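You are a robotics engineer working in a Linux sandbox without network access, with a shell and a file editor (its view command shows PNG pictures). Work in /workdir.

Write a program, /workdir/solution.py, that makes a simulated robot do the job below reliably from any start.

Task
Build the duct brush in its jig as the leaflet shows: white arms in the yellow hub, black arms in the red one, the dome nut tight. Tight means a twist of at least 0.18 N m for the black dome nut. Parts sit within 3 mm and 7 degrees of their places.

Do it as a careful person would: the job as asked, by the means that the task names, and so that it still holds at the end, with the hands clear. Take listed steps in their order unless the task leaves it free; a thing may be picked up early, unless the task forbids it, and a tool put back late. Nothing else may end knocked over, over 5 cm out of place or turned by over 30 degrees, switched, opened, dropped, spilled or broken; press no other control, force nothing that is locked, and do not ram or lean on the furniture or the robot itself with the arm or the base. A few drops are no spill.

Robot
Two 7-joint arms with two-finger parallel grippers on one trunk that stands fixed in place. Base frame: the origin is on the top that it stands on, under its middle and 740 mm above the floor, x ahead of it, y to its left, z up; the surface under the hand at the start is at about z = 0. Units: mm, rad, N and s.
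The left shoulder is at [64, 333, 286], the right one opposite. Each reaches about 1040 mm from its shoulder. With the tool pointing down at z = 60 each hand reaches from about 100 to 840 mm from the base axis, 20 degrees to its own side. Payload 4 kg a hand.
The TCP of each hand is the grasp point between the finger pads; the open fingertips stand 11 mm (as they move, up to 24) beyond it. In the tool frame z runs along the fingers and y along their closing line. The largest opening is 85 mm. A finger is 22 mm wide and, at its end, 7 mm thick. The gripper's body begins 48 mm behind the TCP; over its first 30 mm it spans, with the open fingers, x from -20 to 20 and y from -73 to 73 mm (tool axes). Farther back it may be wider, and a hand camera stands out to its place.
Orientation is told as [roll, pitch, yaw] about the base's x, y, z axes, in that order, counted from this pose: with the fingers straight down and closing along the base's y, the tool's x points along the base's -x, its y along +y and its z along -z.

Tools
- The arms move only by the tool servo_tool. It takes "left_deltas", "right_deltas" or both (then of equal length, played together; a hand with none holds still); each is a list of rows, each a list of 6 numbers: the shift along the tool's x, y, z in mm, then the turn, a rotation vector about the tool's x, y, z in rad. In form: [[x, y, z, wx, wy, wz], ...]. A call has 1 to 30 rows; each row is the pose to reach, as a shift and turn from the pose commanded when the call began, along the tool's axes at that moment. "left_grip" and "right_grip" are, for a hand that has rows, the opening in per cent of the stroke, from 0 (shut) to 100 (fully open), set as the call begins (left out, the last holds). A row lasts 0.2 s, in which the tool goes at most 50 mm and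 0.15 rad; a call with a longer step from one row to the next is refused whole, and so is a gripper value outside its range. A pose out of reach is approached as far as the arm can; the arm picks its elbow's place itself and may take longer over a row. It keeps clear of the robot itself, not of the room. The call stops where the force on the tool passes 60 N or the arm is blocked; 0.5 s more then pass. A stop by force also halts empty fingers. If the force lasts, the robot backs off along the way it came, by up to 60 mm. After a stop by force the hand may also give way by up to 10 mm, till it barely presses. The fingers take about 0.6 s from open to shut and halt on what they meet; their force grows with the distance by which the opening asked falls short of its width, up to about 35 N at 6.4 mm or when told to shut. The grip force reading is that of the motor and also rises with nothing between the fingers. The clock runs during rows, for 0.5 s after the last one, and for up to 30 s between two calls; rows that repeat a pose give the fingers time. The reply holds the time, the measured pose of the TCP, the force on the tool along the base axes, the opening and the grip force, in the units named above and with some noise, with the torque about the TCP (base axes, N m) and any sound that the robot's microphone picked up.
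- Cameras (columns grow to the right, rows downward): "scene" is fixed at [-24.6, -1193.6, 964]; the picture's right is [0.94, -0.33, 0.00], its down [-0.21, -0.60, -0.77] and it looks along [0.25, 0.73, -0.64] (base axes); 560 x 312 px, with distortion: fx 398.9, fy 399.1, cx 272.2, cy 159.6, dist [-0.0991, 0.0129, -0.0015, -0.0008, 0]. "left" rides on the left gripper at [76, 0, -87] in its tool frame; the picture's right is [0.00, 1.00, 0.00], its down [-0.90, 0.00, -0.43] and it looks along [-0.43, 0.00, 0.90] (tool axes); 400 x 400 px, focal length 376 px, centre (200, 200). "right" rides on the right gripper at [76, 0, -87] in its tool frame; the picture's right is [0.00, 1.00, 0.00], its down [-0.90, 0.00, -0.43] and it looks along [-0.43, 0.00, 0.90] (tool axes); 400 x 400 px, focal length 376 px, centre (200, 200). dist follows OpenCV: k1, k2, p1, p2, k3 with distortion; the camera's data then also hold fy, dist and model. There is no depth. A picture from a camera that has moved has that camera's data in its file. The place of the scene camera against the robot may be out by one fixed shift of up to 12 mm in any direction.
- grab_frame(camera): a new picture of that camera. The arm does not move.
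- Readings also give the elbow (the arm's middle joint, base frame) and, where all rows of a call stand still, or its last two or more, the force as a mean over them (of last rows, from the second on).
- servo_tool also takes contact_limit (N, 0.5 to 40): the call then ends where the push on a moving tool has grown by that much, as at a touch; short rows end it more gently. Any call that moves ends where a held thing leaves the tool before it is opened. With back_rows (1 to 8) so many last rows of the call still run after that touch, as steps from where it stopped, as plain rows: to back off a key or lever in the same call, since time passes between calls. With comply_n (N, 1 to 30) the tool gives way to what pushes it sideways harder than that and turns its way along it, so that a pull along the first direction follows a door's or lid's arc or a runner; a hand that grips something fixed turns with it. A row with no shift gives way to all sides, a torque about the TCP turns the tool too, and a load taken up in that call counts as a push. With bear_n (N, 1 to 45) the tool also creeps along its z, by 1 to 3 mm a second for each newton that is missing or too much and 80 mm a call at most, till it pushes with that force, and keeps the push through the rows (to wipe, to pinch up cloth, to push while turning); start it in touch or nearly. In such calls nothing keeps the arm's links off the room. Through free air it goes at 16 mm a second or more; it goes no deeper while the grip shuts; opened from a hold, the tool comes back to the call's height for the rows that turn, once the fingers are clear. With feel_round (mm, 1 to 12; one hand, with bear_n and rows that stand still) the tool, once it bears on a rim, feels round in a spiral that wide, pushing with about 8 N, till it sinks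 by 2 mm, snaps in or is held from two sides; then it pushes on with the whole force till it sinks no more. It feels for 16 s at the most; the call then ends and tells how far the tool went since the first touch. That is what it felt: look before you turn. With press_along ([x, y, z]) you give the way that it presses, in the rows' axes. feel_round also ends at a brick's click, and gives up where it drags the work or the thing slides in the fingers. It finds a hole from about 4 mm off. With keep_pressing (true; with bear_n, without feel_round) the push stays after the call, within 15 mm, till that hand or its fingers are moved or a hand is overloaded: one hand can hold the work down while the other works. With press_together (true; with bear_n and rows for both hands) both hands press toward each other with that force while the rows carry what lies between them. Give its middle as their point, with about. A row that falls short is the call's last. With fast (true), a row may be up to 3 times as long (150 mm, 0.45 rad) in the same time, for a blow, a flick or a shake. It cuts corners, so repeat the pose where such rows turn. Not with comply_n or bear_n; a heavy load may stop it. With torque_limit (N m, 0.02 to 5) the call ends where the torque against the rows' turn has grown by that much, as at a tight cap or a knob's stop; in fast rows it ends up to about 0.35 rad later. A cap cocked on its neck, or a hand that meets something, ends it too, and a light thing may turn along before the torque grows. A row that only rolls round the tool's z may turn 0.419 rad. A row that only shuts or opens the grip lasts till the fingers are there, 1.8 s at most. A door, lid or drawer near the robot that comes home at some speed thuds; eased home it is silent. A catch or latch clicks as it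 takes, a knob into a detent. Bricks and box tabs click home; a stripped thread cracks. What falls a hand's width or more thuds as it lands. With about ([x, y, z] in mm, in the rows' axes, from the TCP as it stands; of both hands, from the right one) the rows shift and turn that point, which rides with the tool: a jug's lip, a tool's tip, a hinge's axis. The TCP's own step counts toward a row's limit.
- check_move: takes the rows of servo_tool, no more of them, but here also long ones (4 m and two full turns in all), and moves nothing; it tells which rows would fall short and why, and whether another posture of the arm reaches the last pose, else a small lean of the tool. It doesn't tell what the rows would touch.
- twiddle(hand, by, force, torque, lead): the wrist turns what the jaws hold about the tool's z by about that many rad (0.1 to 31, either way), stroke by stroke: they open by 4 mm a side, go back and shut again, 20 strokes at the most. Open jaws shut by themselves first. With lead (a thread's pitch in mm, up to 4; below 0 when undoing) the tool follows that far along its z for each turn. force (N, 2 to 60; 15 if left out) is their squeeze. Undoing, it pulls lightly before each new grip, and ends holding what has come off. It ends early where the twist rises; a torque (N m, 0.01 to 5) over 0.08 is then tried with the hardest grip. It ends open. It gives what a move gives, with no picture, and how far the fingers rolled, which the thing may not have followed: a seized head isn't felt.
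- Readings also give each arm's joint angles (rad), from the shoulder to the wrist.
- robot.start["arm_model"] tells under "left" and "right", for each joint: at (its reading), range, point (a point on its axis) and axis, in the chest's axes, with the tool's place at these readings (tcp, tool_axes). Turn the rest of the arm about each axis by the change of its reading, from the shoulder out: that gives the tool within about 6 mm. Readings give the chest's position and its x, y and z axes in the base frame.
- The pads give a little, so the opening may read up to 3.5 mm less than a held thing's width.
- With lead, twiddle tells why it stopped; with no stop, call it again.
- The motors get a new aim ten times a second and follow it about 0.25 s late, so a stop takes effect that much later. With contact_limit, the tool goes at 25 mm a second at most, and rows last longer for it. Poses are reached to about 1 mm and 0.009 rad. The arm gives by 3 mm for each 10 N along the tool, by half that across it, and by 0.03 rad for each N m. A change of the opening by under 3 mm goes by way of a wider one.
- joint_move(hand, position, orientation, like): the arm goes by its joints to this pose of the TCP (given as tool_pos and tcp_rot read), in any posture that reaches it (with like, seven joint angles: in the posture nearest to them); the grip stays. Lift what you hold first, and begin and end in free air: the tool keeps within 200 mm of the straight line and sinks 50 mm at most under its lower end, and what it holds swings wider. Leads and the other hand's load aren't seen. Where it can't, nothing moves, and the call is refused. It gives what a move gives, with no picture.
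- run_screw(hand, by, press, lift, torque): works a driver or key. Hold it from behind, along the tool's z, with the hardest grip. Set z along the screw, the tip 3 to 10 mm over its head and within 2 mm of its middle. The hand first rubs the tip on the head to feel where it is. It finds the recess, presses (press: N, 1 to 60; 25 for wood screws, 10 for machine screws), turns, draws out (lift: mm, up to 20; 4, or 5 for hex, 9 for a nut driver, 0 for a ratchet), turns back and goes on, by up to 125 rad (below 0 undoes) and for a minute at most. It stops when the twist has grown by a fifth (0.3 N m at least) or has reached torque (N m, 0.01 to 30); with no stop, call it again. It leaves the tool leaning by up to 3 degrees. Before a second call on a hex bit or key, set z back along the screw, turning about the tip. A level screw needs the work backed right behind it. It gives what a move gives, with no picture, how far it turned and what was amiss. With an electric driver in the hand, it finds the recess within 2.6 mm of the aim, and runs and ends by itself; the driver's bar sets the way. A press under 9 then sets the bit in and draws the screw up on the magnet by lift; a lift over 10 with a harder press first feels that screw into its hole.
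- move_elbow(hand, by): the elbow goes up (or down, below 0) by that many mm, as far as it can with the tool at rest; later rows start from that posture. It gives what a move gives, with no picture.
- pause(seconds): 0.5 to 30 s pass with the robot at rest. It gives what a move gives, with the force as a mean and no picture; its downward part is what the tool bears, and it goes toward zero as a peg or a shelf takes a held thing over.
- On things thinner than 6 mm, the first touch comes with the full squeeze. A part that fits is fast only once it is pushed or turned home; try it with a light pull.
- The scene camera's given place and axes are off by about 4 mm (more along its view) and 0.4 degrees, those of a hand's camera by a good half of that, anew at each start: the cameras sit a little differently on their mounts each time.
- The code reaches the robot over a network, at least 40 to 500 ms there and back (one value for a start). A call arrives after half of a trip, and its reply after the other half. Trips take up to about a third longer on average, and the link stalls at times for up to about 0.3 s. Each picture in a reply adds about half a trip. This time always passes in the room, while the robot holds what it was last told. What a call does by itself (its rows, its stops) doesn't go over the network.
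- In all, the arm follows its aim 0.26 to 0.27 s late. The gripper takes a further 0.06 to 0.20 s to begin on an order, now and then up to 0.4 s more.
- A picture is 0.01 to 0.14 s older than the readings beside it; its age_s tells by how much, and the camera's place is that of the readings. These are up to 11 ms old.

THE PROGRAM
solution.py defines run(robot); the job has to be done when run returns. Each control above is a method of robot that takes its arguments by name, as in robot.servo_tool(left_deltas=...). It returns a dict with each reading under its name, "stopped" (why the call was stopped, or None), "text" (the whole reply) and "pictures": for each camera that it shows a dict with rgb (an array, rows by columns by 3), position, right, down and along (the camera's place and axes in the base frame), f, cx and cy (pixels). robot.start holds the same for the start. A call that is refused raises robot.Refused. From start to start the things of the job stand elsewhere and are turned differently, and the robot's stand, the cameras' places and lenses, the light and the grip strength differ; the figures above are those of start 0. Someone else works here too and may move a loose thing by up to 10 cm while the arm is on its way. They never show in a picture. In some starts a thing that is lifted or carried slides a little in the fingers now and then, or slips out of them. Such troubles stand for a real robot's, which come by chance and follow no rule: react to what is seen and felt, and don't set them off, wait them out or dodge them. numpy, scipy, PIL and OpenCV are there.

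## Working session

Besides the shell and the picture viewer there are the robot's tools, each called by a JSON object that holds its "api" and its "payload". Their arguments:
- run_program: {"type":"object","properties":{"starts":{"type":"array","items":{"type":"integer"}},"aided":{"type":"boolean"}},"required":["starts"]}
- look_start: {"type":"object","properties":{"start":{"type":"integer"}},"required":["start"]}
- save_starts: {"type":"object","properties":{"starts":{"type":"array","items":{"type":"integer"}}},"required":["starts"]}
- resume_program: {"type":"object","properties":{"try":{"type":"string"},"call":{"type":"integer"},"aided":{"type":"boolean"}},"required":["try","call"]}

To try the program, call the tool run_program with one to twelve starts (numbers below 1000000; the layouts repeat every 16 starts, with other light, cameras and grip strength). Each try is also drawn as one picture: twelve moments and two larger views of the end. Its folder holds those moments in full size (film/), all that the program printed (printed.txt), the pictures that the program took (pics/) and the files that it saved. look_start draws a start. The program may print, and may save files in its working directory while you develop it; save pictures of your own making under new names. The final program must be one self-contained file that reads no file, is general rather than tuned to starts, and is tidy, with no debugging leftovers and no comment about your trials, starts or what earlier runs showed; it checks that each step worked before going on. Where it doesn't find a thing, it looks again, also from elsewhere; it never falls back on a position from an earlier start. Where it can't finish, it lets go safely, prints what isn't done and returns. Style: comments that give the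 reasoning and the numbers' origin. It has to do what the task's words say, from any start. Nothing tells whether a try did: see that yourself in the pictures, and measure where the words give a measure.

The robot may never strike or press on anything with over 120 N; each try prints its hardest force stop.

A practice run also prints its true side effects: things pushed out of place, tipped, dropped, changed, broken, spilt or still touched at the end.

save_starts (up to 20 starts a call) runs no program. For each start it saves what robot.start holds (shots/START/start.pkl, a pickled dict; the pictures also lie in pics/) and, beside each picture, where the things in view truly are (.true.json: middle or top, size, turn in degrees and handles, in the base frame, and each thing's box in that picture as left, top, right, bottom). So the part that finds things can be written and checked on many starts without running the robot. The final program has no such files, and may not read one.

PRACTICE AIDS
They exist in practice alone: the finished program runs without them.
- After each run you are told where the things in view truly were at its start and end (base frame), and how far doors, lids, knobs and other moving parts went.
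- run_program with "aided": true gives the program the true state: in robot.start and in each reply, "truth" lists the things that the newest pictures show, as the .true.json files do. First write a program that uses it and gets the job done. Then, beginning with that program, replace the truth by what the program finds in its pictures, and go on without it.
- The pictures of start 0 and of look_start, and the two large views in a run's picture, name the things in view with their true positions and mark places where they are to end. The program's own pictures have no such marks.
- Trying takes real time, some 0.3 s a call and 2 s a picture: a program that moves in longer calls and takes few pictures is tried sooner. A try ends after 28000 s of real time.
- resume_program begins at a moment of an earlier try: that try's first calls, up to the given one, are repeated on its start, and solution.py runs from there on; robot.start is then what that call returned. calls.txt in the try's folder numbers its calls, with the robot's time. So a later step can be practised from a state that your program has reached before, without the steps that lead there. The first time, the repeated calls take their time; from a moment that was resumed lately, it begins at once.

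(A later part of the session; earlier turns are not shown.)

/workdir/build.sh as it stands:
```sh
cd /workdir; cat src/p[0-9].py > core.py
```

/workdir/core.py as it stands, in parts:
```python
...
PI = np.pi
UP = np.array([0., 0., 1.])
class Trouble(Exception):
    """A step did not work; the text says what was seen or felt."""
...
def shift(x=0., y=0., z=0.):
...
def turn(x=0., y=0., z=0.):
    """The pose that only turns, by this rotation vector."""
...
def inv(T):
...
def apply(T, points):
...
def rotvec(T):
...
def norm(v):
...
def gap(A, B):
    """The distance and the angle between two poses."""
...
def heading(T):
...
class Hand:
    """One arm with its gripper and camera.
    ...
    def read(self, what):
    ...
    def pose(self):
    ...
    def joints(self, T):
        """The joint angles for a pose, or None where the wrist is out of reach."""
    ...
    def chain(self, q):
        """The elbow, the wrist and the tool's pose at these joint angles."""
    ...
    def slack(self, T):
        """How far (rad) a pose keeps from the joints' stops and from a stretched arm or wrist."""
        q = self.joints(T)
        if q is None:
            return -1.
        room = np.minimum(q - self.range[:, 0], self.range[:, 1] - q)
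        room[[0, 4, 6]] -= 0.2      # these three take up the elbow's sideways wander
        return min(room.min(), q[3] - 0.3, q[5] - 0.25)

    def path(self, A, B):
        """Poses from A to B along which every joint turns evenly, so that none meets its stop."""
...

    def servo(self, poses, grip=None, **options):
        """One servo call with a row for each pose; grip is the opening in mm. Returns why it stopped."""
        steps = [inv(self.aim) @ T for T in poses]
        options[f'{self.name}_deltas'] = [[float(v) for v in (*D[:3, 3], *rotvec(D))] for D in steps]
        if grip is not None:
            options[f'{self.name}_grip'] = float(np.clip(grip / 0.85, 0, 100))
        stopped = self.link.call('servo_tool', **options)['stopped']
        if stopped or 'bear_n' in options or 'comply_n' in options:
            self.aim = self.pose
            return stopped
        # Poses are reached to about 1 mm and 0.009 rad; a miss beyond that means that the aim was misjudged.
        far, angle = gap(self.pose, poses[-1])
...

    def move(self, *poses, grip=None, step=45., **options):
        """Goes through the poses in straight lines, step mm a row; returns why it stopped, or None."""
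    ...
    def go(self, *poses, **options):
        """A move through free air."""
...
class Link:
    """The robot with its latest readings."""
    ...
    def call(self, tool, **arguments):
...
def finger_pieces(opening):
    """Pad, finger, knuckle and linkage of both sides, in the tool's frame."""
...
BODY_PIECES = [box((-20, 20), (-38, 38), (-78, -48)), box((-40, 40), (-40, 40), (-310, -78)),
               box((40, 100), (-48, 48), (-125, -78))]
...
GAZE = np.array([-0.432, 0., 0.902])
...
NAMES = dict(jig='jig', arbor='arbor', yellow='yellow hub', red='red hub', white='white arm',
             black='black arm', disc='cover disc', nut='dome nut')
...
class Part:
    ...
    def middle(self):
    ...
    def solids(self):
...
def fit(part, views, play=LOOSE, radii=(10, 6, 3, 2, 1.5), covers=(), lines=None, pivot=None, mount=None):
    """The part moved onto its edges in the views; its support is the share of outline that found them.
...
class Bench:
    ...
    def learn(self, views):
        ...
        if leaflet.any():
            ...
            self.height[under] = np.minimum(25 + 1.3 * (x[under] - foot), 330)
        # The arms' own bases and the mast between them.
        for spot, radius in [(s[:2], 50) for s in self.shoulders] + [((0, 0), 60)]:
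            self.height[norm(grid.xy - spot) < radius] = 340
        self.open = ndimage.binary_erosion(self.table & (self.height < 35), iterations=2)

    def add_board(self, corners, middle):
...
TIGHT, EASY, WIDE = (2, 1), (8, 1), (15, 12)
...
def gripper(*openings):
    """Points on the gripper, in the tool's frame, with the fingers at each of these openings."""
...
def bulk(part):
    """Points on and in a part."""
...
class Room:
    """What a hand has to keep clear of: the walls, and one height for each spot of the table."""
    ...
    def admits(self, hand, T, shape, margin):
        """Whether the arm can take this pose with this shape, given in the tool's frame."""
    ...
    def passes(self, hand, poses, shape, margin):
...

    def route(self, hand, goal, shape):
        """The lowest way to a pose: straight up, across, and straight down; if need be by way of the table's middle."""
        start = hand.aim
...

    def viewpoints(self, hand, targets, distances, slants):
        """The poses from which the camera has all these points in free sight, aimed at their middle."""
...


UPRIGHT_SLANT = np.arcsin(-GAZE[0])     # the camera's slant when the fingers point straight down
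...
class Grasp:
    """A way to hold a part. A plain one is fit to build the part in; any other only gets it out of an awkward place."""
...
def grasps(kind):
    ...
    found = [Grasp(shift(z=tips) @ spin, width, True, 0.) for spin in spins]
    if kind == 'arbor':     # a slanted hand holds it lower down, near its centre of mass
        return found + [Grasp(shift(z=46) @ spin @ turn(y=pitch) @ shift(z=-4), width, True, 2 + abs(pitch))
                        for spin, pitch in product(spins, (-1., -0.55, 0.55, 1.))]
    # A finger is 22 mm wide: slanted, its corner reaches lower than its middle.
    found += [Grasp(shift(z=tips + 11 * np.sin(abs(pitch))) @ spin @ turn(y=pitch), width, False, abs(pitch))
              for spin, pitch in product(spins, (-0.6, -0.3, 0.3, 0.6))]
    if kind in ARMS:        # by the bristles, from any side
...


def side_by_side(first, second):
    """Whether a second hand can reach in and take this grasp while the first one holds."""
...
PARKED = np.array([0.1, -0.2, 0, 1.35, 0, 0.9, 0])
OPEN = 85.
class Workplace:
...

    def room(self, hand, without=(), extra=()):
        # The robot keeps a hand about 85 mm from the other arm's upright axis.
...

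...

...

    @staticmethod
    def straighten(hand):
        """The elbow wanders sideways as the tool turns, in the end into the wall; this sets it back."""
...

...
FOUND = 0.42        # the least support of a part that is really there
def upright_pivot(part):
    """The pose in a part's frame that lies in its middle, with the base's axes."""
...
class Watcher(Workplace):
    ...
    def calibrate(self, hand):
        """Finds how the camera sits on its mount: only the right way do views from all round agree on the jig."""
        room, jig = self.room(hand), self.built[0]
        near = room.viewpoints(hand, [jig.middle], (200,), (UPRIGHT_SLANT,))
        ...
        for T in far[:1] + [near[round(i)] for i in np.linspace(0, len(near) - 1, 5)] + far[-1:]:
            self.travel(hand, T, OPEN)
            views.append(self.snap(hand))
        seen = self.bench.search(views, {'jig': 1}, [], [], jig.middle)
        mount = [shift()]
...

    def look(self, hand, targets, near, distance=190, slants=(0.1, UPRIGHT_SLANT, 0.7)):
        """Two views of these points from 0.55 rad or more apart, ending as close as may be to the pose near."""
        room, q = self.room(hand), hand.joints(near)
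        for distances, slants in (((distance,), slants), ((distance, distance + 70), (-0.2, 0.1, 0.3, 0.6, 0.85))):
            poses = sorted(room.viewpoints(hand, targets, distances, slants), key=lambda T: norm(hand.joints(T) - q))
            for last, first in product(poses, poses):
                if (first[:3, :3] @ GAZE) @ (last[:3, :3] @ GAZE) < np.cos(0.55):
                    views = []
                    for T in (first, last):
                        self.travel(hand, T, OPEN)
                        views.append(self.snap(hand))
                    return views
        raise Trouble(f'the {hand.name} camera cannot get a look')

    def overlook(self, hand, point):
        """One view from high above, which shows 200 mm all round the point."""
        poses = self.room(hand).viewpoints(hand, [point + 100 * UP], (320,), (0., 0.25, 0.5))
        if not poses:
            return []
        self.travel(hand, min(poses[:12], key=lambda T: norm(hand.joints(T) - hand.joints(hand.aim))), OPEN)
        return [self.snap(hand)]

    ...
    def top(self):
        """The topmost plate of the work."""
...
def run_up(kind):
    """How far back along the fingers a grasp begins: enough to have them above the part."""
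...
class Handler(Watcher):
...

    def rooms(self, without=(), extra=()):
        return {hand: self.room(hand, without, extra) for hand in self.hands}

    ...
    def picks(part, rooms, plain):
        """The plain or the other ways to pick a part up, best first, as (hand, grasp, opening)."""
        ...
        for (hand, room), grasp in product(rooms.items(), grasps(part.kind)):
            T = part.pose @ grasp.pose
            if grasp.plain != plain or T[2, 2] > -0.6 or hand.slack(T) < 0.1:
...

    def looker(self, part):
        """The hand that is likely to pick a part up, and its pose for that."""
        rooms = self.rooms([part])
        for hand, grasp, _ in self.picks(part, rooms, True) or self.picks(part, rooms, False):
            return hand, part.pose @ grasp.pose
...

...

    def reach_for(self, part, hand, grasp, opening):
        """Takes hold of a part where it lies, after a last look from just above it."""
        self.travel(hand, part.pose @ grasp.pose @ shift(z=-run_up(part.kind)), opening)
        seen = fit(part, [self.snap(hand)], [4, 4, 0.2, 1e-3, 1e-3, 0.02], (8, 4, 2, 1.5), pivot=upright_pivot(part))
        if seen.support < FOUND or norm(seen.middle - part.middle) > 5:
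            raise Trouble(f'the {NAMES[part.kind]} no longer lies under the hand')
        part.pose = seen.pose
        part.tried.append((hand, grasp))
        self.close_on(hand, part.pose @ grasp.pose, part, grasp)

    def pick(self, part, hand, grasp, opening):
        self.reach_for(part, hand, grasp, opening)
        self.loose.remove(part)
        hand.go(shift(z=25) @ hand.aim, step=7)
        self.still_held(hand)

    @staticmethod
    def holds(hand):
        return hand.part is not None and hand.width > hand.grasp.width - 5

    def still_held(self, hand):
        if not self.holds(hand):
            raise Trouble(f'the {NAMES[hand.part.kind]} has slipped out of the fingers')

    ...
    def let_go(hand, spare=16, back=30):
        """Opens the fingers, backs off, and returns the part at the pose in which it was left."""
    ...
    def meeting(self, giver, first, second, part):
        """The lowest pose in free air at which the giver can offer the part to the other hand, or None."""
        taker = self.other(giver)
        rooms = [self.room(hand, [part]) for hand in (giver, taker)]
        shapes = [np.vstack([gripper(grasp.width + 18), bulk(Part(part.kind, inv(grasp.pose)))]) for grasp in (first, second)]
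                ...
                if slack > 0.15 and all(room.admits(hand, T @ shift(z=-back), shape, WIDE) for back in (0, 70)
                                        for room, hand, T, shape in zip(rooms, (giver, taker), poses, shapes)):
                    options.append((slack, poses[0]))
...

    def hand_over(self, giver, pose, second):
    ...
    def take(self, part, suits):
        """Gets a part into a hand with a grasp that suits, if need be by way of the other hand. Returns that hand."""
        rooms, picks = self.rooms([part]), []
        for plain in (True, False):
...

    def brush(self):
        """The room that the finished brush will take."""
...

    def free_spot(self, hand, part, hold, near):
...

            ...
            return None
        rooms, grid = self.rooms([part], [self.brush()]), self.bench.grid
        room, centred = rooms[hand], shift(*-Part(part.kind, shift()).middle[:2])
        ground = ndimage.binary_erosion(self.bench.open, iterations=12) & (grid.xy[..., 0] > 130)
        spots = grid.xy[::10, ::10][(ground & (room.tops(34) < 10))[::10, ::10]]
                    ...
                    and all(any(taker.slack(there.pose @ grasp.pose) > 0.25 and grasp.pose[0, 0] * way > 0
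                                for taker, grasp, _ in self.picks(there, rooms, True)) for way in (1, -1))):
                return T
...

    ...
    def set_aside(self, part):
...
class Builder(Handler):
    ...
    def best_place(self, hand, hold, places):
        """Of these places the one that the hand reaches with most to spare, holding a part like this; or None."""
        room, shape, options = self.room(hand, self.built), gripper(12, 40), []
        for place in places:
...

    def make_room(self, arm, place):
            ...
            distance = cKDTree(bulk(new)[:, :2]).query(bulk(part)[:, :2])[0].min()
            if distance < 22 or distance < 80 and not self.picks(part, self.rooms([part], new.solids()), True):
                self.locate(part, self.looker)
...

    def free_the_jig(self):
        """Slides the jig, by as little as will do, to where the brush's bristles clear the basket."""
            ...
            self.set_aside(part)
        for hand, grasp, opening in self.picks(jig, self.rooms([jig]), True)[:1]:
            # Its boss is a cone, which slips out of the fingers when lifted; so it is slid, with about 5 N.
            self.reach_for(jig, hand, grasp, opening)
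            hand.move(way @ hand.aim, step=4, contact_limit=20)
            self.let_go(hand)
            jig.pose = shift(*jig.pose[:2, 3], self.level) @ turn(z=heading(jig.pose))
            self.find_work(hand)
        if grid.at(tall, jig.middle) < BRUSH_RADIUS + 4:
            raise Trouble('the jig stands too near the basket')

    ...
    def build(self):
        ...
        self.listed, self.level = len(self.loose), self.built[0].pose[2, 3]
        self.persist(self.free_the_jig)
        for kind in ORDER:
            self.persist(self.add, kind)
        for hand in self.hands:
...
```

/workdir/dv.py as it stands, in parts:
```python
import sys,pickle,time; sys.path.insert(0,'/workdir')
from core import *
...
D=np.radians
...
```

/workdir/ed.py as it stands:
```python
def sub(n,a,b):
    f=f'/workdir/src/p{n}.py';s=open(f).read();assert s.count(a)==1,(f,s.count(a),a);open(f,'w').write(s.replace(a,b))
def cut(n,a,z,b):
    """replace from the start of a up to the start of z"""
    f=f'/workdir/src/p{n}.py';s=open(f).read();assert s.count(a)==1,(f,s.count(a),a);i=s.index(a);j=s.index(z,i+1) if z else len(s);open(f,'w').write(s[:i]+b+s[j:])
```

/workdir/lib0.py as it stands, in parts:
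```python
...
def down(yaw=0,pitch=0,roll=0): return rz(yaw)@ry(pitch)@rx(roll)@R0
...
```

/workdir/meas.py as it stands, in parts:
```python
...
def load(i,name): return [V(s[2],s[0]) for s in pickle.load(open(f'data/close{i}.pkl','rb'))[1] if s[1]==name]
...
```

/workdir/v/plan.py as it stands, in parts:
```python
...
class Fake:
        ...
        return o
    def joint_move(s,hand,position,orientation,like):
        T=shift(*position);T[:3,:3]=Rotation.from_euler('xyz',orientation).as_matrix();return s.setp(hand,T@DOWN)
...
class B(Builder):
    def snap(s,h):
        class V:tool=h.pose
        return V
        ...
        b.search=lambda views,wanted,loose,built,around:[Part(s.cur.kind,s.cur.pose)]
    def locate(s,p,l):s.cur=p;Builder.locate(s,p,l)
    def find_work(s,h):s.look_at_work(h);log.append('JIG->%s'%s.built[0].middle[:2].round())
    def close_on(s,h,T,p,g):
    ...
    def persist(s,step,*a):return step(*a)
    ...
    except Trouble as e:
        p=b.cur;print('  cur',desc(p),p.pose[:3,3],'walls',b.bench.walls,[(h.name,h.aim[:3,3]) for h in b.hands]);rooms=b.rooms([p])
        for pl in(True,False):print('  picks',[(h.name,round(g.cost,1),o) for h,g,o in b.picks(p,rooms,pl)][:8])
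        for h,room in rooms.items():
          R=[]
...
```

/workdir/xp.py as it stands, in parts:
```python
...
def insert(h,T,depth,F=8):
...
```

```bash
cd /workdir; cat > v/cm.py <<'E'
import sys; sys.path.insert(0,'/workdir')
from dv import *
import re,collections
import matplotlib
rows=[]
for d in('013_start1','013_start5'):
    st,R=pickle.load(open(f'runs/{d}/cm.pkl','rb'))
    class Rb:start=st
    L=Link(Rb);H={n:Hand(L,n) for n in('left','right')}
    for n,T,k,t in R:
        h=H[n];o=H['left' if n=='right' else 'right']
        m=re.findall(r'row (\d+): ([^;]*);',t);why=sorted({(re.sub(r'\(.*','',w)) for _,w in m});last=[w for r,w in m if int(r)==k]
        P=apply(T,gripper(30));e,w,_=h.chain(h.joints(T));fa=np.linspace(e,w,20);ax=np.linspace(T[:3,3],w,20)
        rows.append(dict(why='+'.join(why) or 'ok',last=bool(last),slack=h.slack(T),q=h.joints(T),own=norm(P[:,:2]-h.shoulder[:2]).min(),oth=norm(P[:,:2]-o.shoulder[:2]).min(),mast=norm(P[:,:2]).min(),famast=norm(fa[:,:2]).min(),axmast=norm(ax[:,:2]).min(),axoth=norm(ax[:,:2]-o.shoulder[:2]).min(),faoth=norm(fa[:,:2]-o.shoulder[:2]).min(),axown=norm(ax[:,:2]-h.shoulder[:2]).min(),T=T,t=t,side=h.side,w=w,e=e))
print(collections.Counter(r['why'] for r in rows))
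pickle.dump(rows,open('data/cm.pkl','wb'))
for lim in((0,0,0,0),(52,52,62,0),(60,60,70,100),(70,70,80,110),(70,70,100,130),(70,85,120,150),(85,85,140,170)):
    S=[r for r in rows if r['own']>lim[0] and r['oth']>lim[1] and r['mast']>lim[2] and r['famast']>lim[3] and r['slack']>.02]
    print(lim,len(S),collections.Counter((r['why'][:34]) for r in S if r['why']!='ok'))
E
python v/cm.py 2>&1 || (sed -i '/import matplotlib/d' v/cm.py; python v/cm.py)
```

```text
Traceback (most recent call last):
  File "/workdir/v/cm.py", line 4, in <module>
    import matplotlib
ModuleNotFoundError: No module named 'matplotlib'
Counter({'ok': 884, 'the arm would meet the other arm': 243, "the arm would meet the robot's body": 216, 'joint 4 at its end ': 50, 'joint 6, 7 at its end ': 6, 'joint 6 at its end ': 1})
(0, 0, 0, 0) 1342 Counter({'the arm would meet the other arm': 242, "the arm would meet the robot's bod": 206, 'joint 4 at its end ': 47, 'joint 6, 7 at its end ': 5, 'joint 6 at its end ': 1})
(52, 52, 62, 0) 823 Counter({'the arm would meet the other arm': 51, "the arm would meet the robot's bod": 49, 'joint 4 at its end ': 35, 'joint 6, 7 at its end ': 2})
(60, 60, 70, 100) 639 Counter({'joint 4 at its end ': 31, "the arm would meet the robot's bod": 24, 'the arm would meet the other arm': 15, 'joint 6, 7 at its end ': 2})
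(70, 70, 80, 110) 572 Counter({'joint 4 at its end ': 29, "the arm would meet the robot's bod": 14, 'the arm would meet the other arm': 6, 'joint 6, 7 at its end ': 2})
(70, 70, 100, 130) 492 Counter({'joint 4 at its end ': 24, "the arm would meet the robot's bod": 8, 'the arm would meet the other arm': 5, 'joint 6, 7 at its end ': 2})
(70, 85, 120, 150) 397 Counter({'joint 4 at its end ': 20, "the arm would meet the robot's bod": 3, 'the arm would meet the other arm': 2, 'joint 6, 7 at its end ': 2})
(85, 85, 140, 170) 312 Counter({'joint 4 at its end ': 15, 'joint 6, 7 at its end ': 2, 'the arm would meet the other arm': 1})
```

```bash
cd /workdir; cat > v/cm2.py <<'E'
import sys; sys.path.insert(0,'/workdir')
from dv import *
import re
rows=pickle.load(open('data/cm.pkl','rb'))
S=[r for r in rows if r['own']>56 and r['oth']>56 and r['mast']>65 and r['slack']>.02]
for key in('body','other','joint 4'):
    print(key)
    for r in sorted([r for r in S if key in r['why']],key=lambda r:-min(r['own'],r['oth']+0,r['mast']-15))[:14]:
        print('  ',r['side'],r['T'][:3,3].round(),'w',r['w'].round(),' '.join(f"{k} {r[k]:.0f}" for k in('own','oth','mast','famast','axmast','axoth','faoth')),'q4 %.2f'%r['q'][3],'last' if r['last'] else '',re.findall(r'short by ([\d.]+)',r['t']))
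ok=[r for r in S if r['why']=='ok']
for k in('own','oth','mast','famast','axmast','axoth','faoth'):print(k,np.sort([r[k] for r in ok])[[0,1,2,4,8,16]].round())
print(np.sort([r['q'][3] for r in ok])[-8:])
E
python v/cm2.py
```

```text
body
   1 [ 210. -139.   99.] w [ 210. -139.  409.] own 387 oth 182 mast 148 famast 157 axmast 252 axoth 248 faoth 248 q4 1.62  ['2.0']
   1 [ 202. -139.   84.] w [ 202. -139.  393.] own 400 oth 174 mast 138 famast 155 axmast 245 axoth 240 faoth 240 q4 1.65  ['12.0']
   -1 [234.  26.  50.] w [234.  26. 360.] own 305 oth 289 mast 134 famast 199 axmast 236 axoth 355 faoth 355 q4 1.99  ['6.0']
   1 [ 159. -169.   87.] w [ 132. -176.  395.] own 403 oth 118 mast 124 famast 107 axmast 220 axoth 173 faoth 173 q4 1.57  ['5.0']
   -1 [169. 169.  49.] w [127. 150. 355.] own 406 oth 133 mast 115 famast 104 axmast 197 axoth 196 faoth 197 q4 1.69  ['52.0']
   1 [  69. -166.   55.] w [ 190. -215.  336.] own 446 oth 98 mast 113 famast 135 axmast 180 axoth 161 faoth 178 q4 1.39  ['65.0']
   1 [ 131. -163.  127.] w [ 131. -163.  437.] own 395 oth 122 mast 108 famast 106 axmast 209 axoth 187 faoth 187 q4 1.57  ['8.0']
   -1 [142.  63. 110.] w [303.  88. 373.] own 345 oth 224 mast 106 famast 221 axmast 155 axoth 283 faoth 345 q4 1.69  ['41.0']
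   1 [189.   1. 122.] w [ 236. -108.  408.] own 320 oth 233 mast 104 famast 178 axmast 189 axoth 288 faoth 288 q4 1.70  ['35.0']
   1 [  73. -182.  120.] w [  73. -182.  429.] own 451 oth 86 mast 115 famast 70 axmast 196 axoth 152 faoth 152 q4 1.52  ['78.0']
   1 [123. 120. 120.] w [ 96. 117. 428.] own 112 oth 397 mast 101 famast 151 axmast 151 axoth 454 faoth 454 q4 2.47  ['25.0']
   1 [  23. -180.  109.] w [ 185. -218.  370.] own 446 oth 83 mast 108 famast 133 axmast 181 axoth 141 faoth 168 q4 1.37  ['63.0']
   1 [  49. -182.   65.] w [  49. -182.  375.] own 437 oth 92 mast 98 famast 52 axmast 189 axoth 153 faoth 153 q4 1.58  ['79.0']
   -1 [203.  45.  86.] w [204.  44. 396.] own 298 oth 259 mast 98 famast 174 axmast 208 axoth 325 faoth 325 q4 1.95  ['3.0']
other
   1 [ 209. -248.   93.] w [ 204. -255.  403.] own 494 oth 107 mast 221 famast 138 axmast 324 axoth 167 faoth 167 q4 1.16  ['34.0']
   -1 [214. 235.  97.] w [214. 235. 406.] own 496 oth 102 mast 207 famast 145 axmast 318 axoth 186 faoth 186 q4 1.23  ['40.0']
   1 [  -2. -228.   49.] w [-104. -242.  341.] own 467 oth 96 mast 128 famast 33 axmast 228 axoth 124 faoth 191 q4 1.23  ['50.0']
   1 [   8. -211.  104.] w [-227. -240.  303.] own 511 oth 96 mast 171 famast 108 axmast 212 axoth 135 faoth 302 q4 1.02  ['76.0']
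   1 [ 182. -202.   60.] w [ 210. -346.  332.] own 490 oth 94 mast 214 famast 154 axmast 272 axoth 147 faoth 146 q4 0.64  ['28.0']
   1 [ 196. -309.  108.] w [ 318. -288.  391.] own 550 oth 89 mast 274 famast 204 axmast 366 axoth 135 faoth 254 q4 0.78  ['43.0']
   1 [ -25. -215.   58.] w [ -25. -215.  368.] own 492 oth 85 mast 151 famast 9 axmast 217 axoth 148 faoth 148 q4 1.41  ['128.0']
   1 [  95. -211.  113.] w [  95. -117.  408.] own 399 oth 85 mast 104 famast 86 axmast 150 axoth 127 faoth 220 q4 1.78  ['12.0']
   1 [ 125. -200.   55.] w [ 125. -200.  365.] own 430 oth 84 mast 133 famast 101 axmast 236 axoth 148 faoth 148 q4 1.49  ['31.0']
   1 [ 105. -216.  125.] w [  97. -126.  422.] own 415 oth 83 mast 105 famast 86 axmast 159 axoth 129 faoth 212 q4 1.74  ['15.0']
   1 [  47. -175.   50.] w [ -86. -296.  302.] own 444 oth 82 mast 104 famast 43 axmast 181 axoth 129 faoth 154 q4 0.99  ['33.0']
   1 [ -20. -159.   54.] w [  31. -171.  359.] own 450 oth 81 mast 114 famast 42 axmast 161 axoth 166 faoth 166 q4 1.62  ['57.0']
   -1 [193. 326.  37.] w [240. 304. 343.] own 560 oth 76 mast 278 famast 164 axmast 379 axoth 136 faoth 184 q4 0.88  ['63.0']
   -1 [ 55. 208.  47.] w [-183.  242.  242.] own 488 oth 73 mast 150 famast 95 axmast 214 axoth 125 faoth 257 q4 1.11  ['67.0']
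joint 4
   1 [279. 463.  92.] w [325. 553. 385.] own 171 oth 761 mast 465 famast 502 axmast 541 axoth 826 faoth 804 q4 2.17  ['33.0']
   -1 [ 254. -194.   64.] w [ 355. -129.  349.] own 170 oth 488 mast 229 famast 321 axmast 320 axoth 551 faoth 551 q4 2.13  ['36.0']
   -1 [ 269. -254.   75.] w [340. -75. 318.] own 170 oth 452 mast 261 famast 299 axmast 344 axoth 495 faoth 495 q4 2.09  ['28.0']
   -1 [ 123. -542.  127.] w [ 197. -568.  426.] own 155 oth 820 mast 493 famast 440 axmast 556 axoth 879 faoth 762 q4 2.33  ['50.0']
   -1 [ 208. -111.   57.] w [ 208. -111.  366.] own 159 oth 404 mast 159 famast 235 axmast 236 axoth 470 faoth 470 q4 2.41  ['44.0']
   1 [161. 533.  97.] w [196. 593. 399.] own 140 oth 805 mast 479 famast 484 axmast 557 axoth 874 faoth 805 q4 2.30  ['46.0']
   -1 [ 211. -395.  104.] w [ 391. -528.  318.] own 136 oth 711 mast 414 famast 553 axmast 448 axoth 745 faoth 837 q4 2.08  ['48.0']
   1 [206. 130. 104.] w [347. -63. 301.] own 219 oth 341 mast 149 famast 256 axmast 244 axoth 397 faoth 397 q4 1.70  ['31.0']
   1 [237. 265.  78.] w [258.  32. 281.] own 128 oth 375 mast 206 famast 238 axmast 260 axoth 415 faoth 415 q4 2.16  ['36.0']
   -1 [ 160. -541.   87.] w [ 160. -541.  396.] own 128 oth 795 mast 468 famast 454 axmast 564 axoth 881 faoth 776 q4 2.50  ['53.0']
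   1 [267. 433. 129.] w [267. 433. 439.] own 121 oth 730 mast 421 famast 377 axmast 509 axoth 796 faoth 697 q4 2.42  ['35.0']
   1 [220. 192. 102.] w [169.  73. 384.] own 126 oth 371 mast 136 famast 184 axmast 184 axoth 421 faoth 421 q4 2.35  ['34.0']
   -1 [ 162. -127.   67.] w [ 162. -127.  377.] own 128 oth 407 mast 133 famast 206 axmast 206 axoth 473 faoth 473 q4 2.51  ['51.0']
   1 [155. 193. 111.] w [188. 100. 405.] own 121 oth 404 mast 128 famast 213 axmast 213 axoth 452 faoth 452 q4 2.38  ['48.0']
own [62. 62. 62. 66. 83. 92.]
oth [57. 58. 59. 62. 65. 70.]
mast [65. 65. 65. 66. 67. 71.]
famast [ 3.  7.  9. 11. 19. 33.]
axmast [ 85.  91.  93. 101. 104. 118.]
axoth [100. 104. 104. 110. 119. 125.]
faoth [100. 102. 104. 115. 121. 130.]
[2.5  2.5  2.5  2.5  2.51 2.51 2.51 2.51]
```

```bash
cd /workdir; python - <<'E'
from ed import *
sub(1,"""        return min(room.min(), q[3]""","""        room[3] *= 3                # the elbow's bend is not touched by it
        return min(room.min(), q[3]""")
sub(1,"""    def servo(self, poses, grip=None, **options):
""","""    def rows(self, poses):
        steps = [inv(self.aim) @ T for T in poses]
        return {f'{self.name}_deltas': [[float(v) for v in (*D[:3, 3], *rotvec(D))] for D in steps]}

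    def can_follow(self, poses):
        \"\"\"Asks the robot whether the arm would get through these poses without meeting the robot itself.\"\"\"
        some = [poses[round(i)] for i in np.linspace(0, len(poses) - 1, min(len(poses), 30))]
        return 'would meet' not in self.link.call('check_move', **self.rows(some))['text']

    def servo(self, poses, grip=None, **options):
""")
cut(1,"""        steps = [inv(self.aim) @ T for T in poses]
        options[""","        if grip is not None","        options.update(self.rows(poses))\n")
sub(3,"""        # The arms' own bases and the mast between them.
        for spot, radius in [(s[:2], 50) for s in self.shoulders] + [((0, 0), 60)]:
            self.height[norm(grid.xy - spot) < radius] = 340
        self.open = ndimage.binary_erosion(self.table & (self.height < 35), iterations=2)
""","""        # The arms' own bases and the trunk between them, with the distance that the robot keeps from them.
        for spot, radius in [(s[:2], 56) for s in self.shoulders] + [((0, 0), 75)]:
            self.height[norm(grid.xy - spot) < radius] = 340
        self.open = self.table & (self.height < 35)
""")
cut(4,"    def route(self","    def viewpoints",'''    def route(self, hand, goal, shape, inward):
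        """The lowest way to a pose, or None: straight up, so far towards the table's middle, across, and back down."""
        start = hand.aim
        for level in np.arange(min(start[2, 3], goal[2, 3]), 700, 25):
            above = [shift(z=max(0, level - T[2, 3])) @ T for T in (start, goal)]
            ways = [np.array([380, 0]) - T[:2, 3] for T in above]
            inner = [shift(*way * min(1, inward / (norm(way) + 1))) @ T for way, T in zip(ways, above)]
            if not all(self.admits(hand, T, shape, WIDE) for T in inner):
                continue
            across = hand.path(*inner)
            if self.passes(hand, [inner[0], *across], shape, WIDE) and all(
                    self.passes(hand, ends, shape, (0, WIDE[1])) for ends in zip(above, inner)):
                # The arm follows late; a pose given twice keeps it from cutting that corner.
                return [above[0], inner[0], *across, above[1], above[1], goal]
        return None

''')
cut(4,"    if kind == 'arbor':     # a slanted","    # A finger is 22","""    if kind == 'arbor':     # a slanted hand holds it lower down, near its centre of mass
        found += [Grasp(shift(z=46) @ spin @ turn(y=pitch) @ shift(z=-4), width, True, 1.5 + abs(pitch))
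                  for spin, pitch in product(spins, (-0.8, -0.55, -0.3, 0.3, 0.55, 0.8))]
        return found + [Grasp(shift(z=42) @ spin @ turn(y=pitch) @ shift(z=-7), width, False, 1.)
                        for spin, pitch in product(spins, (-PI / 2, PI / 2))]
""")
sub(4,"(-0.6, -0.3, 0.3, 0.6)","(-0.8, -0.55, -0.3, 0.3, 0.55, 0.8)")
cut(5,"    def room(self","    @staticmethod\n    def straighten",'''    def room(self, without=(), extra=()):
        return Room(self.bench, [piece for part in self.loose + self.built if part not in without
                                 for piece in part.solids()] + list(extra))

    def steer(self, hand, goal, opening=None, then=()):
        """Takes a hand to a pose from which it can go on through the poses then; returns False if there is no way."""
        other = self.other(hand)
        extra = [] if other.parked else BODY_PIECES + finger_pieces(other.width)
        if other.part:
            extra = extra + Part(other.part.kind, other.hold).solids()
        room = self.room(extra=[apply(other.pose, piece) for piece in extra])
        shape = gripper(round(hand.width), round(opening or hand.width))
        if hand.part:
            shape = np.vstack([shape, bulk(Part(hand.part.kind, hand.hold))])
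        for inward in (0, 60, 150):
            route = room.route(hand, goal, shape, inward)
            # Within 300 mm of the line between the shoulders the arm may meet the trunk or the other arm.
            if route and (min(T[0, 3] for T in route) > 300 or hand.can_follow(route + list(then))):
                hand.parked = False
                if opening and opening > hand.width + 3 and gap(hand.aim, route[0])[0] > 1:
                    hand.go(route[0])       # the fingers open only once they are clear
                hand.go(*route, grip=opening if opening and abs(opening - hand.width) > 3 else None)
                return True
        return False

    def park(self, hand):
        if not hand.parked:
            if not self.steer(hand, hand.chain(PARKED)[2]):
                raise Trouble(f'the {hand.name} hand has no clear way up')
            self.straighten(hand)
            hand.parked = True

    def gets_to(self, hand, goal, opening=None, then=()):
        if not self.other(hand).part:
            self.park(self.other(hand))
        return self.steer(hand, goal, opening, then)

    def travel(self, hand, goal, opening=None):
        if not self.gets_to(hand, goal, opening):
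            raise Trouble(f'the {hand.name} hand has no clear way')

''')
sub(5,"room, jig = self.room(hand), self.built[0]","room, jig = self.room(), self.built[0]")
sub(5,"""            self.travel(hand, T, OPEN)
            views.append(self.snap(hand))
        seen = self""","""            if self.gets_to(hand, T, OPEN):
                views.append(self.snap(hand))
        seen = self""")
cut(5,"    def look(self","    def locate",'''    def look(self, hand, targets, near, distance=190, slants=(0.1, UPRIGHT_SLANT, 0.7)):
        """Two views of these points from 0.55 rad or more apart, taken as close as may be to the pose near."""
        room, q, views = self.room(), hand.joints(near), []
        for distances, slants in (((distance,), slants), ((distance, distance + 70), (-0.2, 0.1, 0.3, 0.6, 0.85))):
            for T in sorted(room.viewpoints(hand, targets, distances, slants), key=lambda T: norm(hand.joints(T) - q)):
                if all(view.pose[:3, 2] @ T[:3, :3] @ GAZE < np.cos(0.55) for view in views) and self.gets_to(hand, T, OPEN):
                    views.append(self.snap(hand))
                    if len(views) == 2:
                        return views
        raise Trouble(f'the {hand.name} camera cannot get a look')

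    def overlook(self, hand, point):
        """A list with one view from high above, which shows 200 mm all round the point."""
        for slant in (0., 0.25, 0.5):
            poses = self.room().viewpoints(hand, [point + 100 * UP], (320,), (slant,))
            for T in sorted(poses, key=lambda T: norm(hand.joints(T) - hand.joints(hand.aim))):
                if self.gets_to(hand, T, OPEN):
                    return [self.snap(hand)]
        return []

''')
cut(6,"    def rooms(self","            T = part.pose @ grasp.pose",'''    def picks(self, part, room, plain):
        """The plain or the other ways to pick a part up, best first, as (hand, grasp, opening)."""
        options = []
        for hand, grasp in product(self.hands, grasps(part.kind)):
''')
sub(6,"""        rooms = self.rooms([part])
        for hand, grasp, _ in self.picks(part, rooms, True) or self.picks(part, rooms, False):""","""        room = self.room([part])
        for hand, grasp, _ in self.picks(part, room, True) or self.picks(part, room, False):""")
cut(6,"    def reach_for","    @staticmethod\n    def holds",'''    def reach_for(self, part, hand, grasp, opening):
        """Takes hold of a part where it lies, after a last look from just above it; False if the arm cannot get there."""
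        T = part.pose @ grasp.pose
        part.tried.append((hand, grasp))
        if not self.gets_to(hand, T @ shift(z=-run_up(part.kind)), opening, [T]):
            return False
        seen = fit(part, [self.snap(hand)], [4, 4, 0.2, 1e-3, 1e-3, 0.02], (8, 4, 2, 1.5), pivot=upright_pivot(part))
        if seen.support < FOUND or norm(seen.middle - part.middle) > 5:
            part.tried.pop()
            raise Trouble(f'the {NAMES[part.kind]} no longer lies under the hand')
        part.pose = seen.pose
        self.close_on(hand, part.pose @ grasp.pose, part, grasp)
        return True

    def pick(self, part, hand, grasp, opening):
        if not self.reach_for(part, hand, grasp, opening):
            return False
        self.loose.remove(part)
        hand.go(shift(z=25) @ hand.aim, step=7)
        self.still_held(hand)
        return True

''')
sub(6,"rooms = [self.room(hand, [part]) for hand in (giver, taker)]","room = self.room([part])")
sub(6,"for room, hand, T, shape in zip(rooms, (giver, taker), poses, shapes)","for hand, T, shape in zip((giver, taker), poses, shapes)")
cut(6,"        rooms, picks = self.rooms([part]), []","    def brush",'''        room, picks = self.room([part]), []
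        for plain in (True, False):
            picks += self.picks(part, room, plain)
            for hand, grasp, opening in picks:
                if grasp.plain == plain and suits(hand, grasp) and self.pick(part, hand, grasp, opening):
                    return hand
        for (hand, first, opening), second in product(picks, grasps(part.kind)):
            if (second.cost == 0 and first.pose[:3, 2] @ second.pose[:3, 2] < 0.4 and side_by_side(first, second)
                    and suits(self.other(hand), second) and (pose := self.meeting(hand, first, second, part)) is not None
                    and self.pick(part, hand, first, opening)):
                self.hand_over(hand, pose, second)
                return self.other(hand)
        return None

''')
sub(6,"""        rooms, grid = self.rooms([part], [self.brush()]), self.bench.grid
        room, centred = rooms[hand], shift(""","""        room, grid = self.room([part], [self.brush()]), self.bench.grid
        centred = shift(""")
sub(6,"iterations=12) & (grid.xy[..., 0] > 130)","iterations=14) & (grid.xy[..., 0] > 170)")
sub(6,"self.picks(there, rooms, True)","self.picks(there, room, True)")
sub(7,"self.room(hand, self.built)","self.room(self.built)")
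sub(7,"self.rooms([part], new.solids())","self.room([part], new.solids())")
sub(7,"""        for hand, grasp, opening in self.picks(jig, self.rooms([jig]), True)[:1]:
            # Its boss is a cone, which slips out of the fingers when lifted; so it is slid, with about 5 N.
            self.reach_for(jig, hand, grasp, opening)
            hand.move(way @ hand.aim, step=4, contact_limit=20)
            self.let_go(hand)
            jig.pose = shift(*jig.pose[:2, 3], self.level) @ turn(z=heading(jig.pose))
            self.find_work(hand)
""","""        for hand, grasp, opening in self.picks(jig, self.room([jig]), True):
            # Its boss is a cone, which slips out of the fingers when lifted; so it is slid, with about 5 N.
            if hand.slack(way @ jig.pose @ grasp.pose) > 0.1 and self.reach_for(jig, hand, grasp, opening):
                hand.move(way @ hand.aim, step=4, contact_limit=20)
                self.let_go(hand)
                jig.pose = shift(*jig.pose[:2, 3], self.level) @ turn(z=heading(jig.pose))
                self.find_work(hand)
                break
""")
sub(7,"""    def free_the_jig(""","""    def clear_corners(self):
        \"\"\"Sets aside what lies so close to the basket that the hand has to lean over the jig to get it.\"\"\"
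        for part in self.loose[:]:
            if part.middle[0] > self.top.middle[0] and norm(part.middle - self.top.middle) < 260 and not self.picks(
                    part, self.room([part]), True):
                self.locate(part, self.looker)
                self.set_aside(part)

    def free_the_jig(""")
sub(7,"        self.persist(self.free_the_jig)\n","        self.persist(self.free_the_jig)\n        self.persist(self.clear_corners)\n")
s=open('v/plan.py').read()
s=s.replace("b.rooms([p])","b.room([p])").replace("for h,room in rooms.items():","for h,room in [(h,rooms) for h in b.hands]:").replace("    def joint_move(","    def check_move(s,**k):s.calls+=.3;return dict(text='')\n    def joint_move(")
open('v/plan.py','w').write(s)
E
sh build.sh; python v/prep.py; (python v/plan.py 0 1 2 3 4 5 6 7 > v/o1.txt & python v/plan.py 8 9 10 11 12 13 14 15 > v/o2.txt; wait); cat v/o1.txt v/o2.txt | sed 's/np.float64//g'
```

```text
0 18; 1 18; 2 18; 3 18; 4 18; 5 18; 6 18; 7 18; 8 18; 9 18; 10 18; 11 18; 12 18; 13 18; 14 18; 15 18; Traceback (most recent call last):
  File "/workdir/v/plan.py", line 41, in <module>
    try:b.build()
        ~~~~~~~^^
  File "/workdir/core.py", line 1669, in build
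    self.persist(self.free_the_jig)
    ~~~~~~~~~~~~^^^^^^^^^^^^^^^^^^^
  File "/workdir/v/plan.py", line 38, in persist
    def persist(s,step,*a):return step(*a)
                                  ~~~~^^^^
  File "/workdir/core.py", line 1516, in free_the_jig
    self.find_work(hand)
    ~~~~~~~~~~~~~~^^^^^^
  File "/workdir/v/plan.py", line 30, in find_work
    def find_work(s,h):s.look_at_work(h);log.append('JIG->%s'%s.built[0].middle[:2].round())
                       ~~~~~~~~~~~~~~^^^
  File "/workdir/core.py", line 1204, in look_at_work
    return self.look(hand, [apply(self.top.pose, [0, 0, 30])], hand.aim, 220, (0.15, UPRIGHT_SLANT))
           ~~~~~~~~~^^^^^^^^^^^^^^^^^^^^^^^^^^^^^^^^^^^^^^^^^^^^^^^^^^^^^^^^^^^^^^^^^^^^^^^^^^^^^^^^
  File "/workdir/core.py", line 1148, in look
    if all(view.pose[:3, 2] @ T[:3, :3] @ GAZE < np.cos(0.55) for view in views) and self.gets_to(hand, T, OPEN):
       ~~~^^^^^^^^^^^^^^^^^^^^^^^^^^^^^^^^^^^^^^^^^^^^^^^^^^^^^^^^^^^^^^^^^^^^^^
  File "/workdir/core.py", line 1148, in <genexpr>
    if all(view.pose[:3, 2] @ T[:3, :3] @ GAZE < np.cos(0.55) for view in views) and self.gets_to(hand, T, OPEN):
           ^^^^^^^^^
AttributeError: type object 'V' has no attribute 'pose'
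Traceback (most recent call last):
  File "/workdir/v/plan.py", line 41, in <module>
    try:b.build()
        ~~~~~~~^^
  File "/workdir/core.py", line 1670, in build
    self.persist(self.clear_corners)
    ~~~~~~~~~~~~^^^^^^^^^^^^^^^^^^^^
  File "/workdir/v/plan.py", line 38, in persist
    def persist(s,step,*a):return step(*a)
                                  ~~~~^^^^
  File "/workdir/core.py", line 1494, in clear_corners
    self.locate(part, self.looker)
    ~~~~~~~~~~~^^^^^^^^^^^^^^^^^^^
  File "/workdir/v/plan.py", line 29, in locate
    def locate(s,p,l):s.cur=p;Builder.locate(s,p,l)
                              ~~~~~~~~~~~~~~^^^^^^^
  File "/workdir/core.py", line 1169, in locate
    views = self.look(hand, targets, near, **dict(slants=(0.7,)) if part.kind in ('arbor', 'nut') else {})
  File "/workdir/core.py", line 1148, in look
    if all(view.pose[:3, 2] @ T[:3, :3] @ GAZE < np.cos(0.55) for view in views) and self.gets_to(hand, T, OPEN):
       ~~~^^^^^^^^^^^^^^^^^^^^^^^^^^^^^^^^^^^^^^^^^^^^^^^^^^^^^^^^^^^^^^^^^^^^^^
  File "/workdir/core.py", line 1148, in <genexpr>
    if all(view.pose[:3, 2] @ T[:3, :3] @ GAZE < np.cos(0.55) for view in views) and self.gets_to(hand, T, OPEN):
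           ^^^^^^^^^
AttributeError: type object 'V' has no attribute 'pose'
```

```bash
cd /workdir; sed -i 's/class V:tool=h.pose/class V:tool=h.pose;pose=h.pose@turn(y=-.447)/' v/plan.py; export OMP_NUM_THREADS=1; (python v/plan.py 0 1 2 3 4 5 6 7 > v/o1.txt 2>&1 & python v/plan.py 8 9 10 11 12 13 14 15 > v/o2.txt 2>&1; wait); cat v/o1.txt v/o2.txt | sed 's/np.float64//g'|tail -60
```

```text
1 cpu 18 sim 1033 Larb Lyel*0.3 >aside[280,320] Ryel Rwhi*1.0 Lwhi Rwhi Lwhi >aside[460,300] Lwhi Lwhi*0.3 >aside[340,340] Rwhi Lwhi*0.6 >aside[280,300] Rwhi Rbla >aside[200,160] Lwhi Lred Rbla Lbla Rbla Lbla Lbla Lbla Rdis Lnut*0.3 >aside[260,340] Rnut
2 cpu 16 sim 972 Rwhi*0.6 >aside[ 360,-560] Larb Ryel Rwhi Rwhi Rwhi Rwhi Rbla >aside[440, -0] Lwhi Lbla >aside[360, 40] Lbla >aside[ 280,-300] Rwhi Rred*0.3 >aside[ 380,-580] Rred Lbla >aside[400,180] Lbla Lbla Lbla Lbla Lbla Rbla Rdis Rnut
3 cpu 19 sim 933 Rwhi*1.0 >aside[580, 60] Rbla*1.0 >aside[400,100] Larb Ryel Lwhi Rwhi Rwhi Lwhi Lwhi Lbla >aside[580, 60] Rwhi Rred Rbla*0.3 >aside[ 340,-660] Rbla Rbla Rbla*0.6 >aside[ 300,-640] Rbla Rbla Rbla Rbla*0.3 >aside[ 300,-640] Rbla Rdis Lnut
4 cpu 15 sim 946 Ljig JIG->[ 378,-178] Larb*1.0 Rarb Ryel Rwhi Rwhi Rwhi Rwhi Lbla >aside[ 200,-140] Lwhi*1.0 Rwhi Rbla*0.3 >aside[ 360,-640] Rbla*0.3 >aside[ 460,-640] Rwhi Rred Lbla Rbla Lbla Lbla Rbla Rbla Rdis Rnut
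  cur white [187.   388.    14.75] yaw 90.0 lean 0.0 sup 0.00 [187. 349.   0.] walls [(742.0), -2000.0, (746.0)] [('left', array([538.25, 287.15, 683.86])), ('right', array([210.41, 375.48, 100.16]))]
  picks [('right', 0.0, 30)]
  picks [('right', 0.3, 30), ('left', 0.8, 30), ('left', 0.8, 30), ('right', 0.8, 30), ('left', 1.9, 42.0), ('left', 1.4, 42.0), ('left', 1.4, 42.0), ('left', 1.5, 33.0)]
  
      left
      ((14.5), (0.15), False, 46, [181.0, 341.0, 14.0])
      ((12.6), (0.39), False, 46, [221.0, 492.0, 22.0])
      ((10.1), (0.2), False, 29, [199.0, 417.0, 10.0])
      ((7.7), (0.34), False, 30, [209.0, 418.0, 8.0])
  
      right
      ((14.5), (0.39), False, 17, [193.0, 338.0, 14.0])
      ((14.5), (0.35), True, 0, [193.0, 338.0, 14.0])
      ((14.5), (0.16), False, 46, [181.0, 341.0, 14.0])
      ((10.1), (0.15), False, 29, [199.0, 401.0, 10.0])
5 cpu 12 sim 416 Lwhi*1.0 Rwhi >aside[ 360,-140] Rbla*1.0 >aside[ 300,-220] Larb Lyel*0.3 >aside[420,600] Lyel Rwhi Rwhi Lwhi Lwhi FAIL the right camera cannot get a look['<module>', 'build', 'persist', 'add', 'fetch', 'locate', 'locate', 'look']
  cur black [ 169.   -344.     14.75] yaw -135.0 lean 0.0 sup 0.00 [ 196.58 -316.42    0.  ] walls [(738.0), -2000.0, (648.0)] [('left', array([ 191.7 , -331.19,  100.16])), ('right', array([ 535.75, -287.7 ,  683.81]))]
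  picks [('left', 0.0, 30)]
  picks [('left', 0.3, 30), ('right', 0.6, 30), ('left', 0.6, 30), ('left', 0.6, 30), ('right', 0.8, 30), ('left', 0.8, 30), ('left', 0.8, 30), ('right', 1.4, 42.0)]
  
      left
      ((14.5), (0.64), False, 46, [198.0, -307.0, 14.0])
      ((14.5), (0.63), False, 17, [208.0, -313.0, 14.0])
      ((14.5), (0.57), True, 0, [193.0, -328.0, 14.0])
      ((14.5), (0.56), False, 32, [207.0, -314.0, 14.0])
  
      right
      ((14.5), (0.42), False, 32, [207.0, -314.0, 14.0])
      ((12.6), (0.69), False, 46, [264.0, -181.0, 22.0])
      ((4.8), (0.18), False, 32, [175.0, -368.0, 5.0])
      ((4.8), (0.18), False, 32, [175.0, -368.0, 5.0])
6 cpu 11 sim 746 Rarb*1.8 Lyel*0.3 >aside[580,480] Lyel Lwhi Rwhi Lwhi*0.3 >aside[340,320] Rwhi Lwhi Lwhi Rbla >aside[340,280] Lwhi Lred Lbla Lbla Lbla Rbla Lbla FAIL the left camera cannot get a look['<module>', 'build', 'persist', 'add', 'fetch', 'locate', 'locate', 'look']
7 cpu 17 sim 970 Rjig JIG->[382, 28] Rarb Lyel*0.3 >aside[580,400] Lyel Rwhi Rwhi Lwhi Rwhi Rwhi Rbla >aside[200,120] Lwhi Rred*0.3 >aside[ 280,-320] Lred Lbla Rbla Rbla*1.4 Lbla Lbla Rbla*1.0 >aside[ 220,-100] Lbla Lbla Rdis Lnut
8 cpu 16 sim 1017 Ljig JIG->[ 376,-110] Rarb Ryel Rwhi Rwhi Rwhi Rwhi >aside[260,240] Rwhi Lbla >aside[200,-80] Lwhi Lbla >aside[ 300,-320] Lwhi Rred*0.3 >aside[ 400,-540] Rred Lbla Lbla Rbla Lbla Lbla >aside[ 260,-360] Lbla Rnut >aside[300, 60] Rbla*0.3 >aside[ 380,-540] Rbla Rdis Rnut
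9 cpu 17 sim 995 Rwhi*1.4 >aside[560,340] Rbla*1.4 >aside[ 460,-220] Larb Lyel*0.3 >aside[280,320] Ryel Lwhi*1.0 Rwhi Lwhi Lwhi Lwhi*0.6 >aside[280,300] Rwhi Lwhi Lbla >aside[ 320,-260] Lwhi*1.5 Rwhi Lred Lbla Lbla Lbla Lbla Lbla Lbla Rdis Lnut
10 cpu 12 sim 902 Rjig JIG->[376, 38] Larb Lyel*0.3 >aside[280,320] Ryel Rwhi Rwhi Rwhi Lwhi Rwhi >aside[220,140] Rwhi Lwhi Rred*0.3 >aside[ 420,-520] Rred Lbla Lbla Lbla Lbla Lbla Lbla Rdis Lnut
11 cpu 13 sim 929 Lwhi*1.0 >aside[460,240] Larb Lyel*0.3 >aside[500,480] Lyel Rwhi Lwhi Lnut*0.3 >aside[360,220] Rwhi Lwhi*1.0 >aside[560,240] Lwhi Lwhi Lbla >aside[ 200,-180] Lwhi Lred Lbla Lbla Lbla Lbla Rbla Rbla Rdis Rnut
12 cpu 18 sim 929 Lbla*1.4 >aside[300,160] Larb Lyel Lwhi Rwhi Rwhi Rwhi Rbla*0.3 >aside[ 440,-460] Rwhi*1.0 Lwhi Rwhi Rred*0.3 >aside[420,100] Rred Lbla Rbla Rbla*0.8 >aside[ 340,-680] Rbla Rbla Rbla Rbla Rdis Lnut
13 cpu 23 sim 1008 Rwhi*0.6 >aside[400, 80] Rbla*1.0 >aside[ 460,-420] Rarb Ryel Lwhi Rwhi Rwhi Rwhi Rbla*0.6 >aside[ 400,-500] Rbla >aside[ 360,-620] Lwhi*1.0 >aside[540,200] Lwhi Lwhi Rred Lbla Lbla Rbla Rbla Rbla*0.6 >aside[ 380,-520] Rbla Rbla Rdis*0.3 >aside[ 420,-620] Rdis Rnut*0.3 >aside[200, 80] Rnut
  cur white [221.   364.    17.75] yaw -10.0 lean 0.0 sup 0.00 [182.59 370.77   3.  ] walls [(740.0), -2000.0, (744.0)] [('left', array([539.21, 286.56, 683.89])), ('right', array([182.59, 370.77,  67.  ]))]
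  picks [('right', 0.0, 30)]
  picks [('left', 0.6, 30), ('right', 1.0, 42.0), ('right', 1.0, 42.0), ('left', 0.8, 30), ('right', 1.4, 42.0), ('right', 1.4, 42.0), ('right', 1.4, 42.0), ('right', 1.4, 42.0)]
  
      left
      ((17.5), (0.41), False, 32, [191.0, 363.0, 18.0])
      ((8.6), (0.69), False, 46, [318.0, 312.0, 25.0])
      ((3.6), (0.49), False, 29, [248.0, 347.0, 13.0])
      ((1.2), (0.52), False, 30, [254.0, 381.0, 11.0])
  
      right
      ((17.5), (0.15), True, 0, [171.0, 367.0, 18.0])
      ((17.5), (0.08), False, 17, [192.0, 363.0, 18.0])
      ((8.5), (0.12), False, 0, [255.0, 370.0, 18.0])
      ((8.5), (0.12), False, 0, [229.0, 350.0, 18.0])
14 cpu 4 sim 203 Larb Lyel Lwhi Rwhi Rwhi FAIL the right hand has no clear way['<module>', 'build', 'persist', 'add', 'line_up', 'travel']
15 cpu 22 sim 971 Ljig JIG->[ 378,-122] Lbla*0.3 >aside[580, 60] Larb Ryel Lwhi Lwhi >aside[200,-80] Lwhi Lwhi Rwhi Lwhi Lbla >aside[ 240,-280] Lwhi Rred*0.3 >aside[ 320,-640] Rred Lbla Rbla Rbla Lbla Rbla*0.6 >aside[ 220,-260] Lbla Rbla*0.6 >aside[ 260,-660] Rbla Rdis Rnut
```

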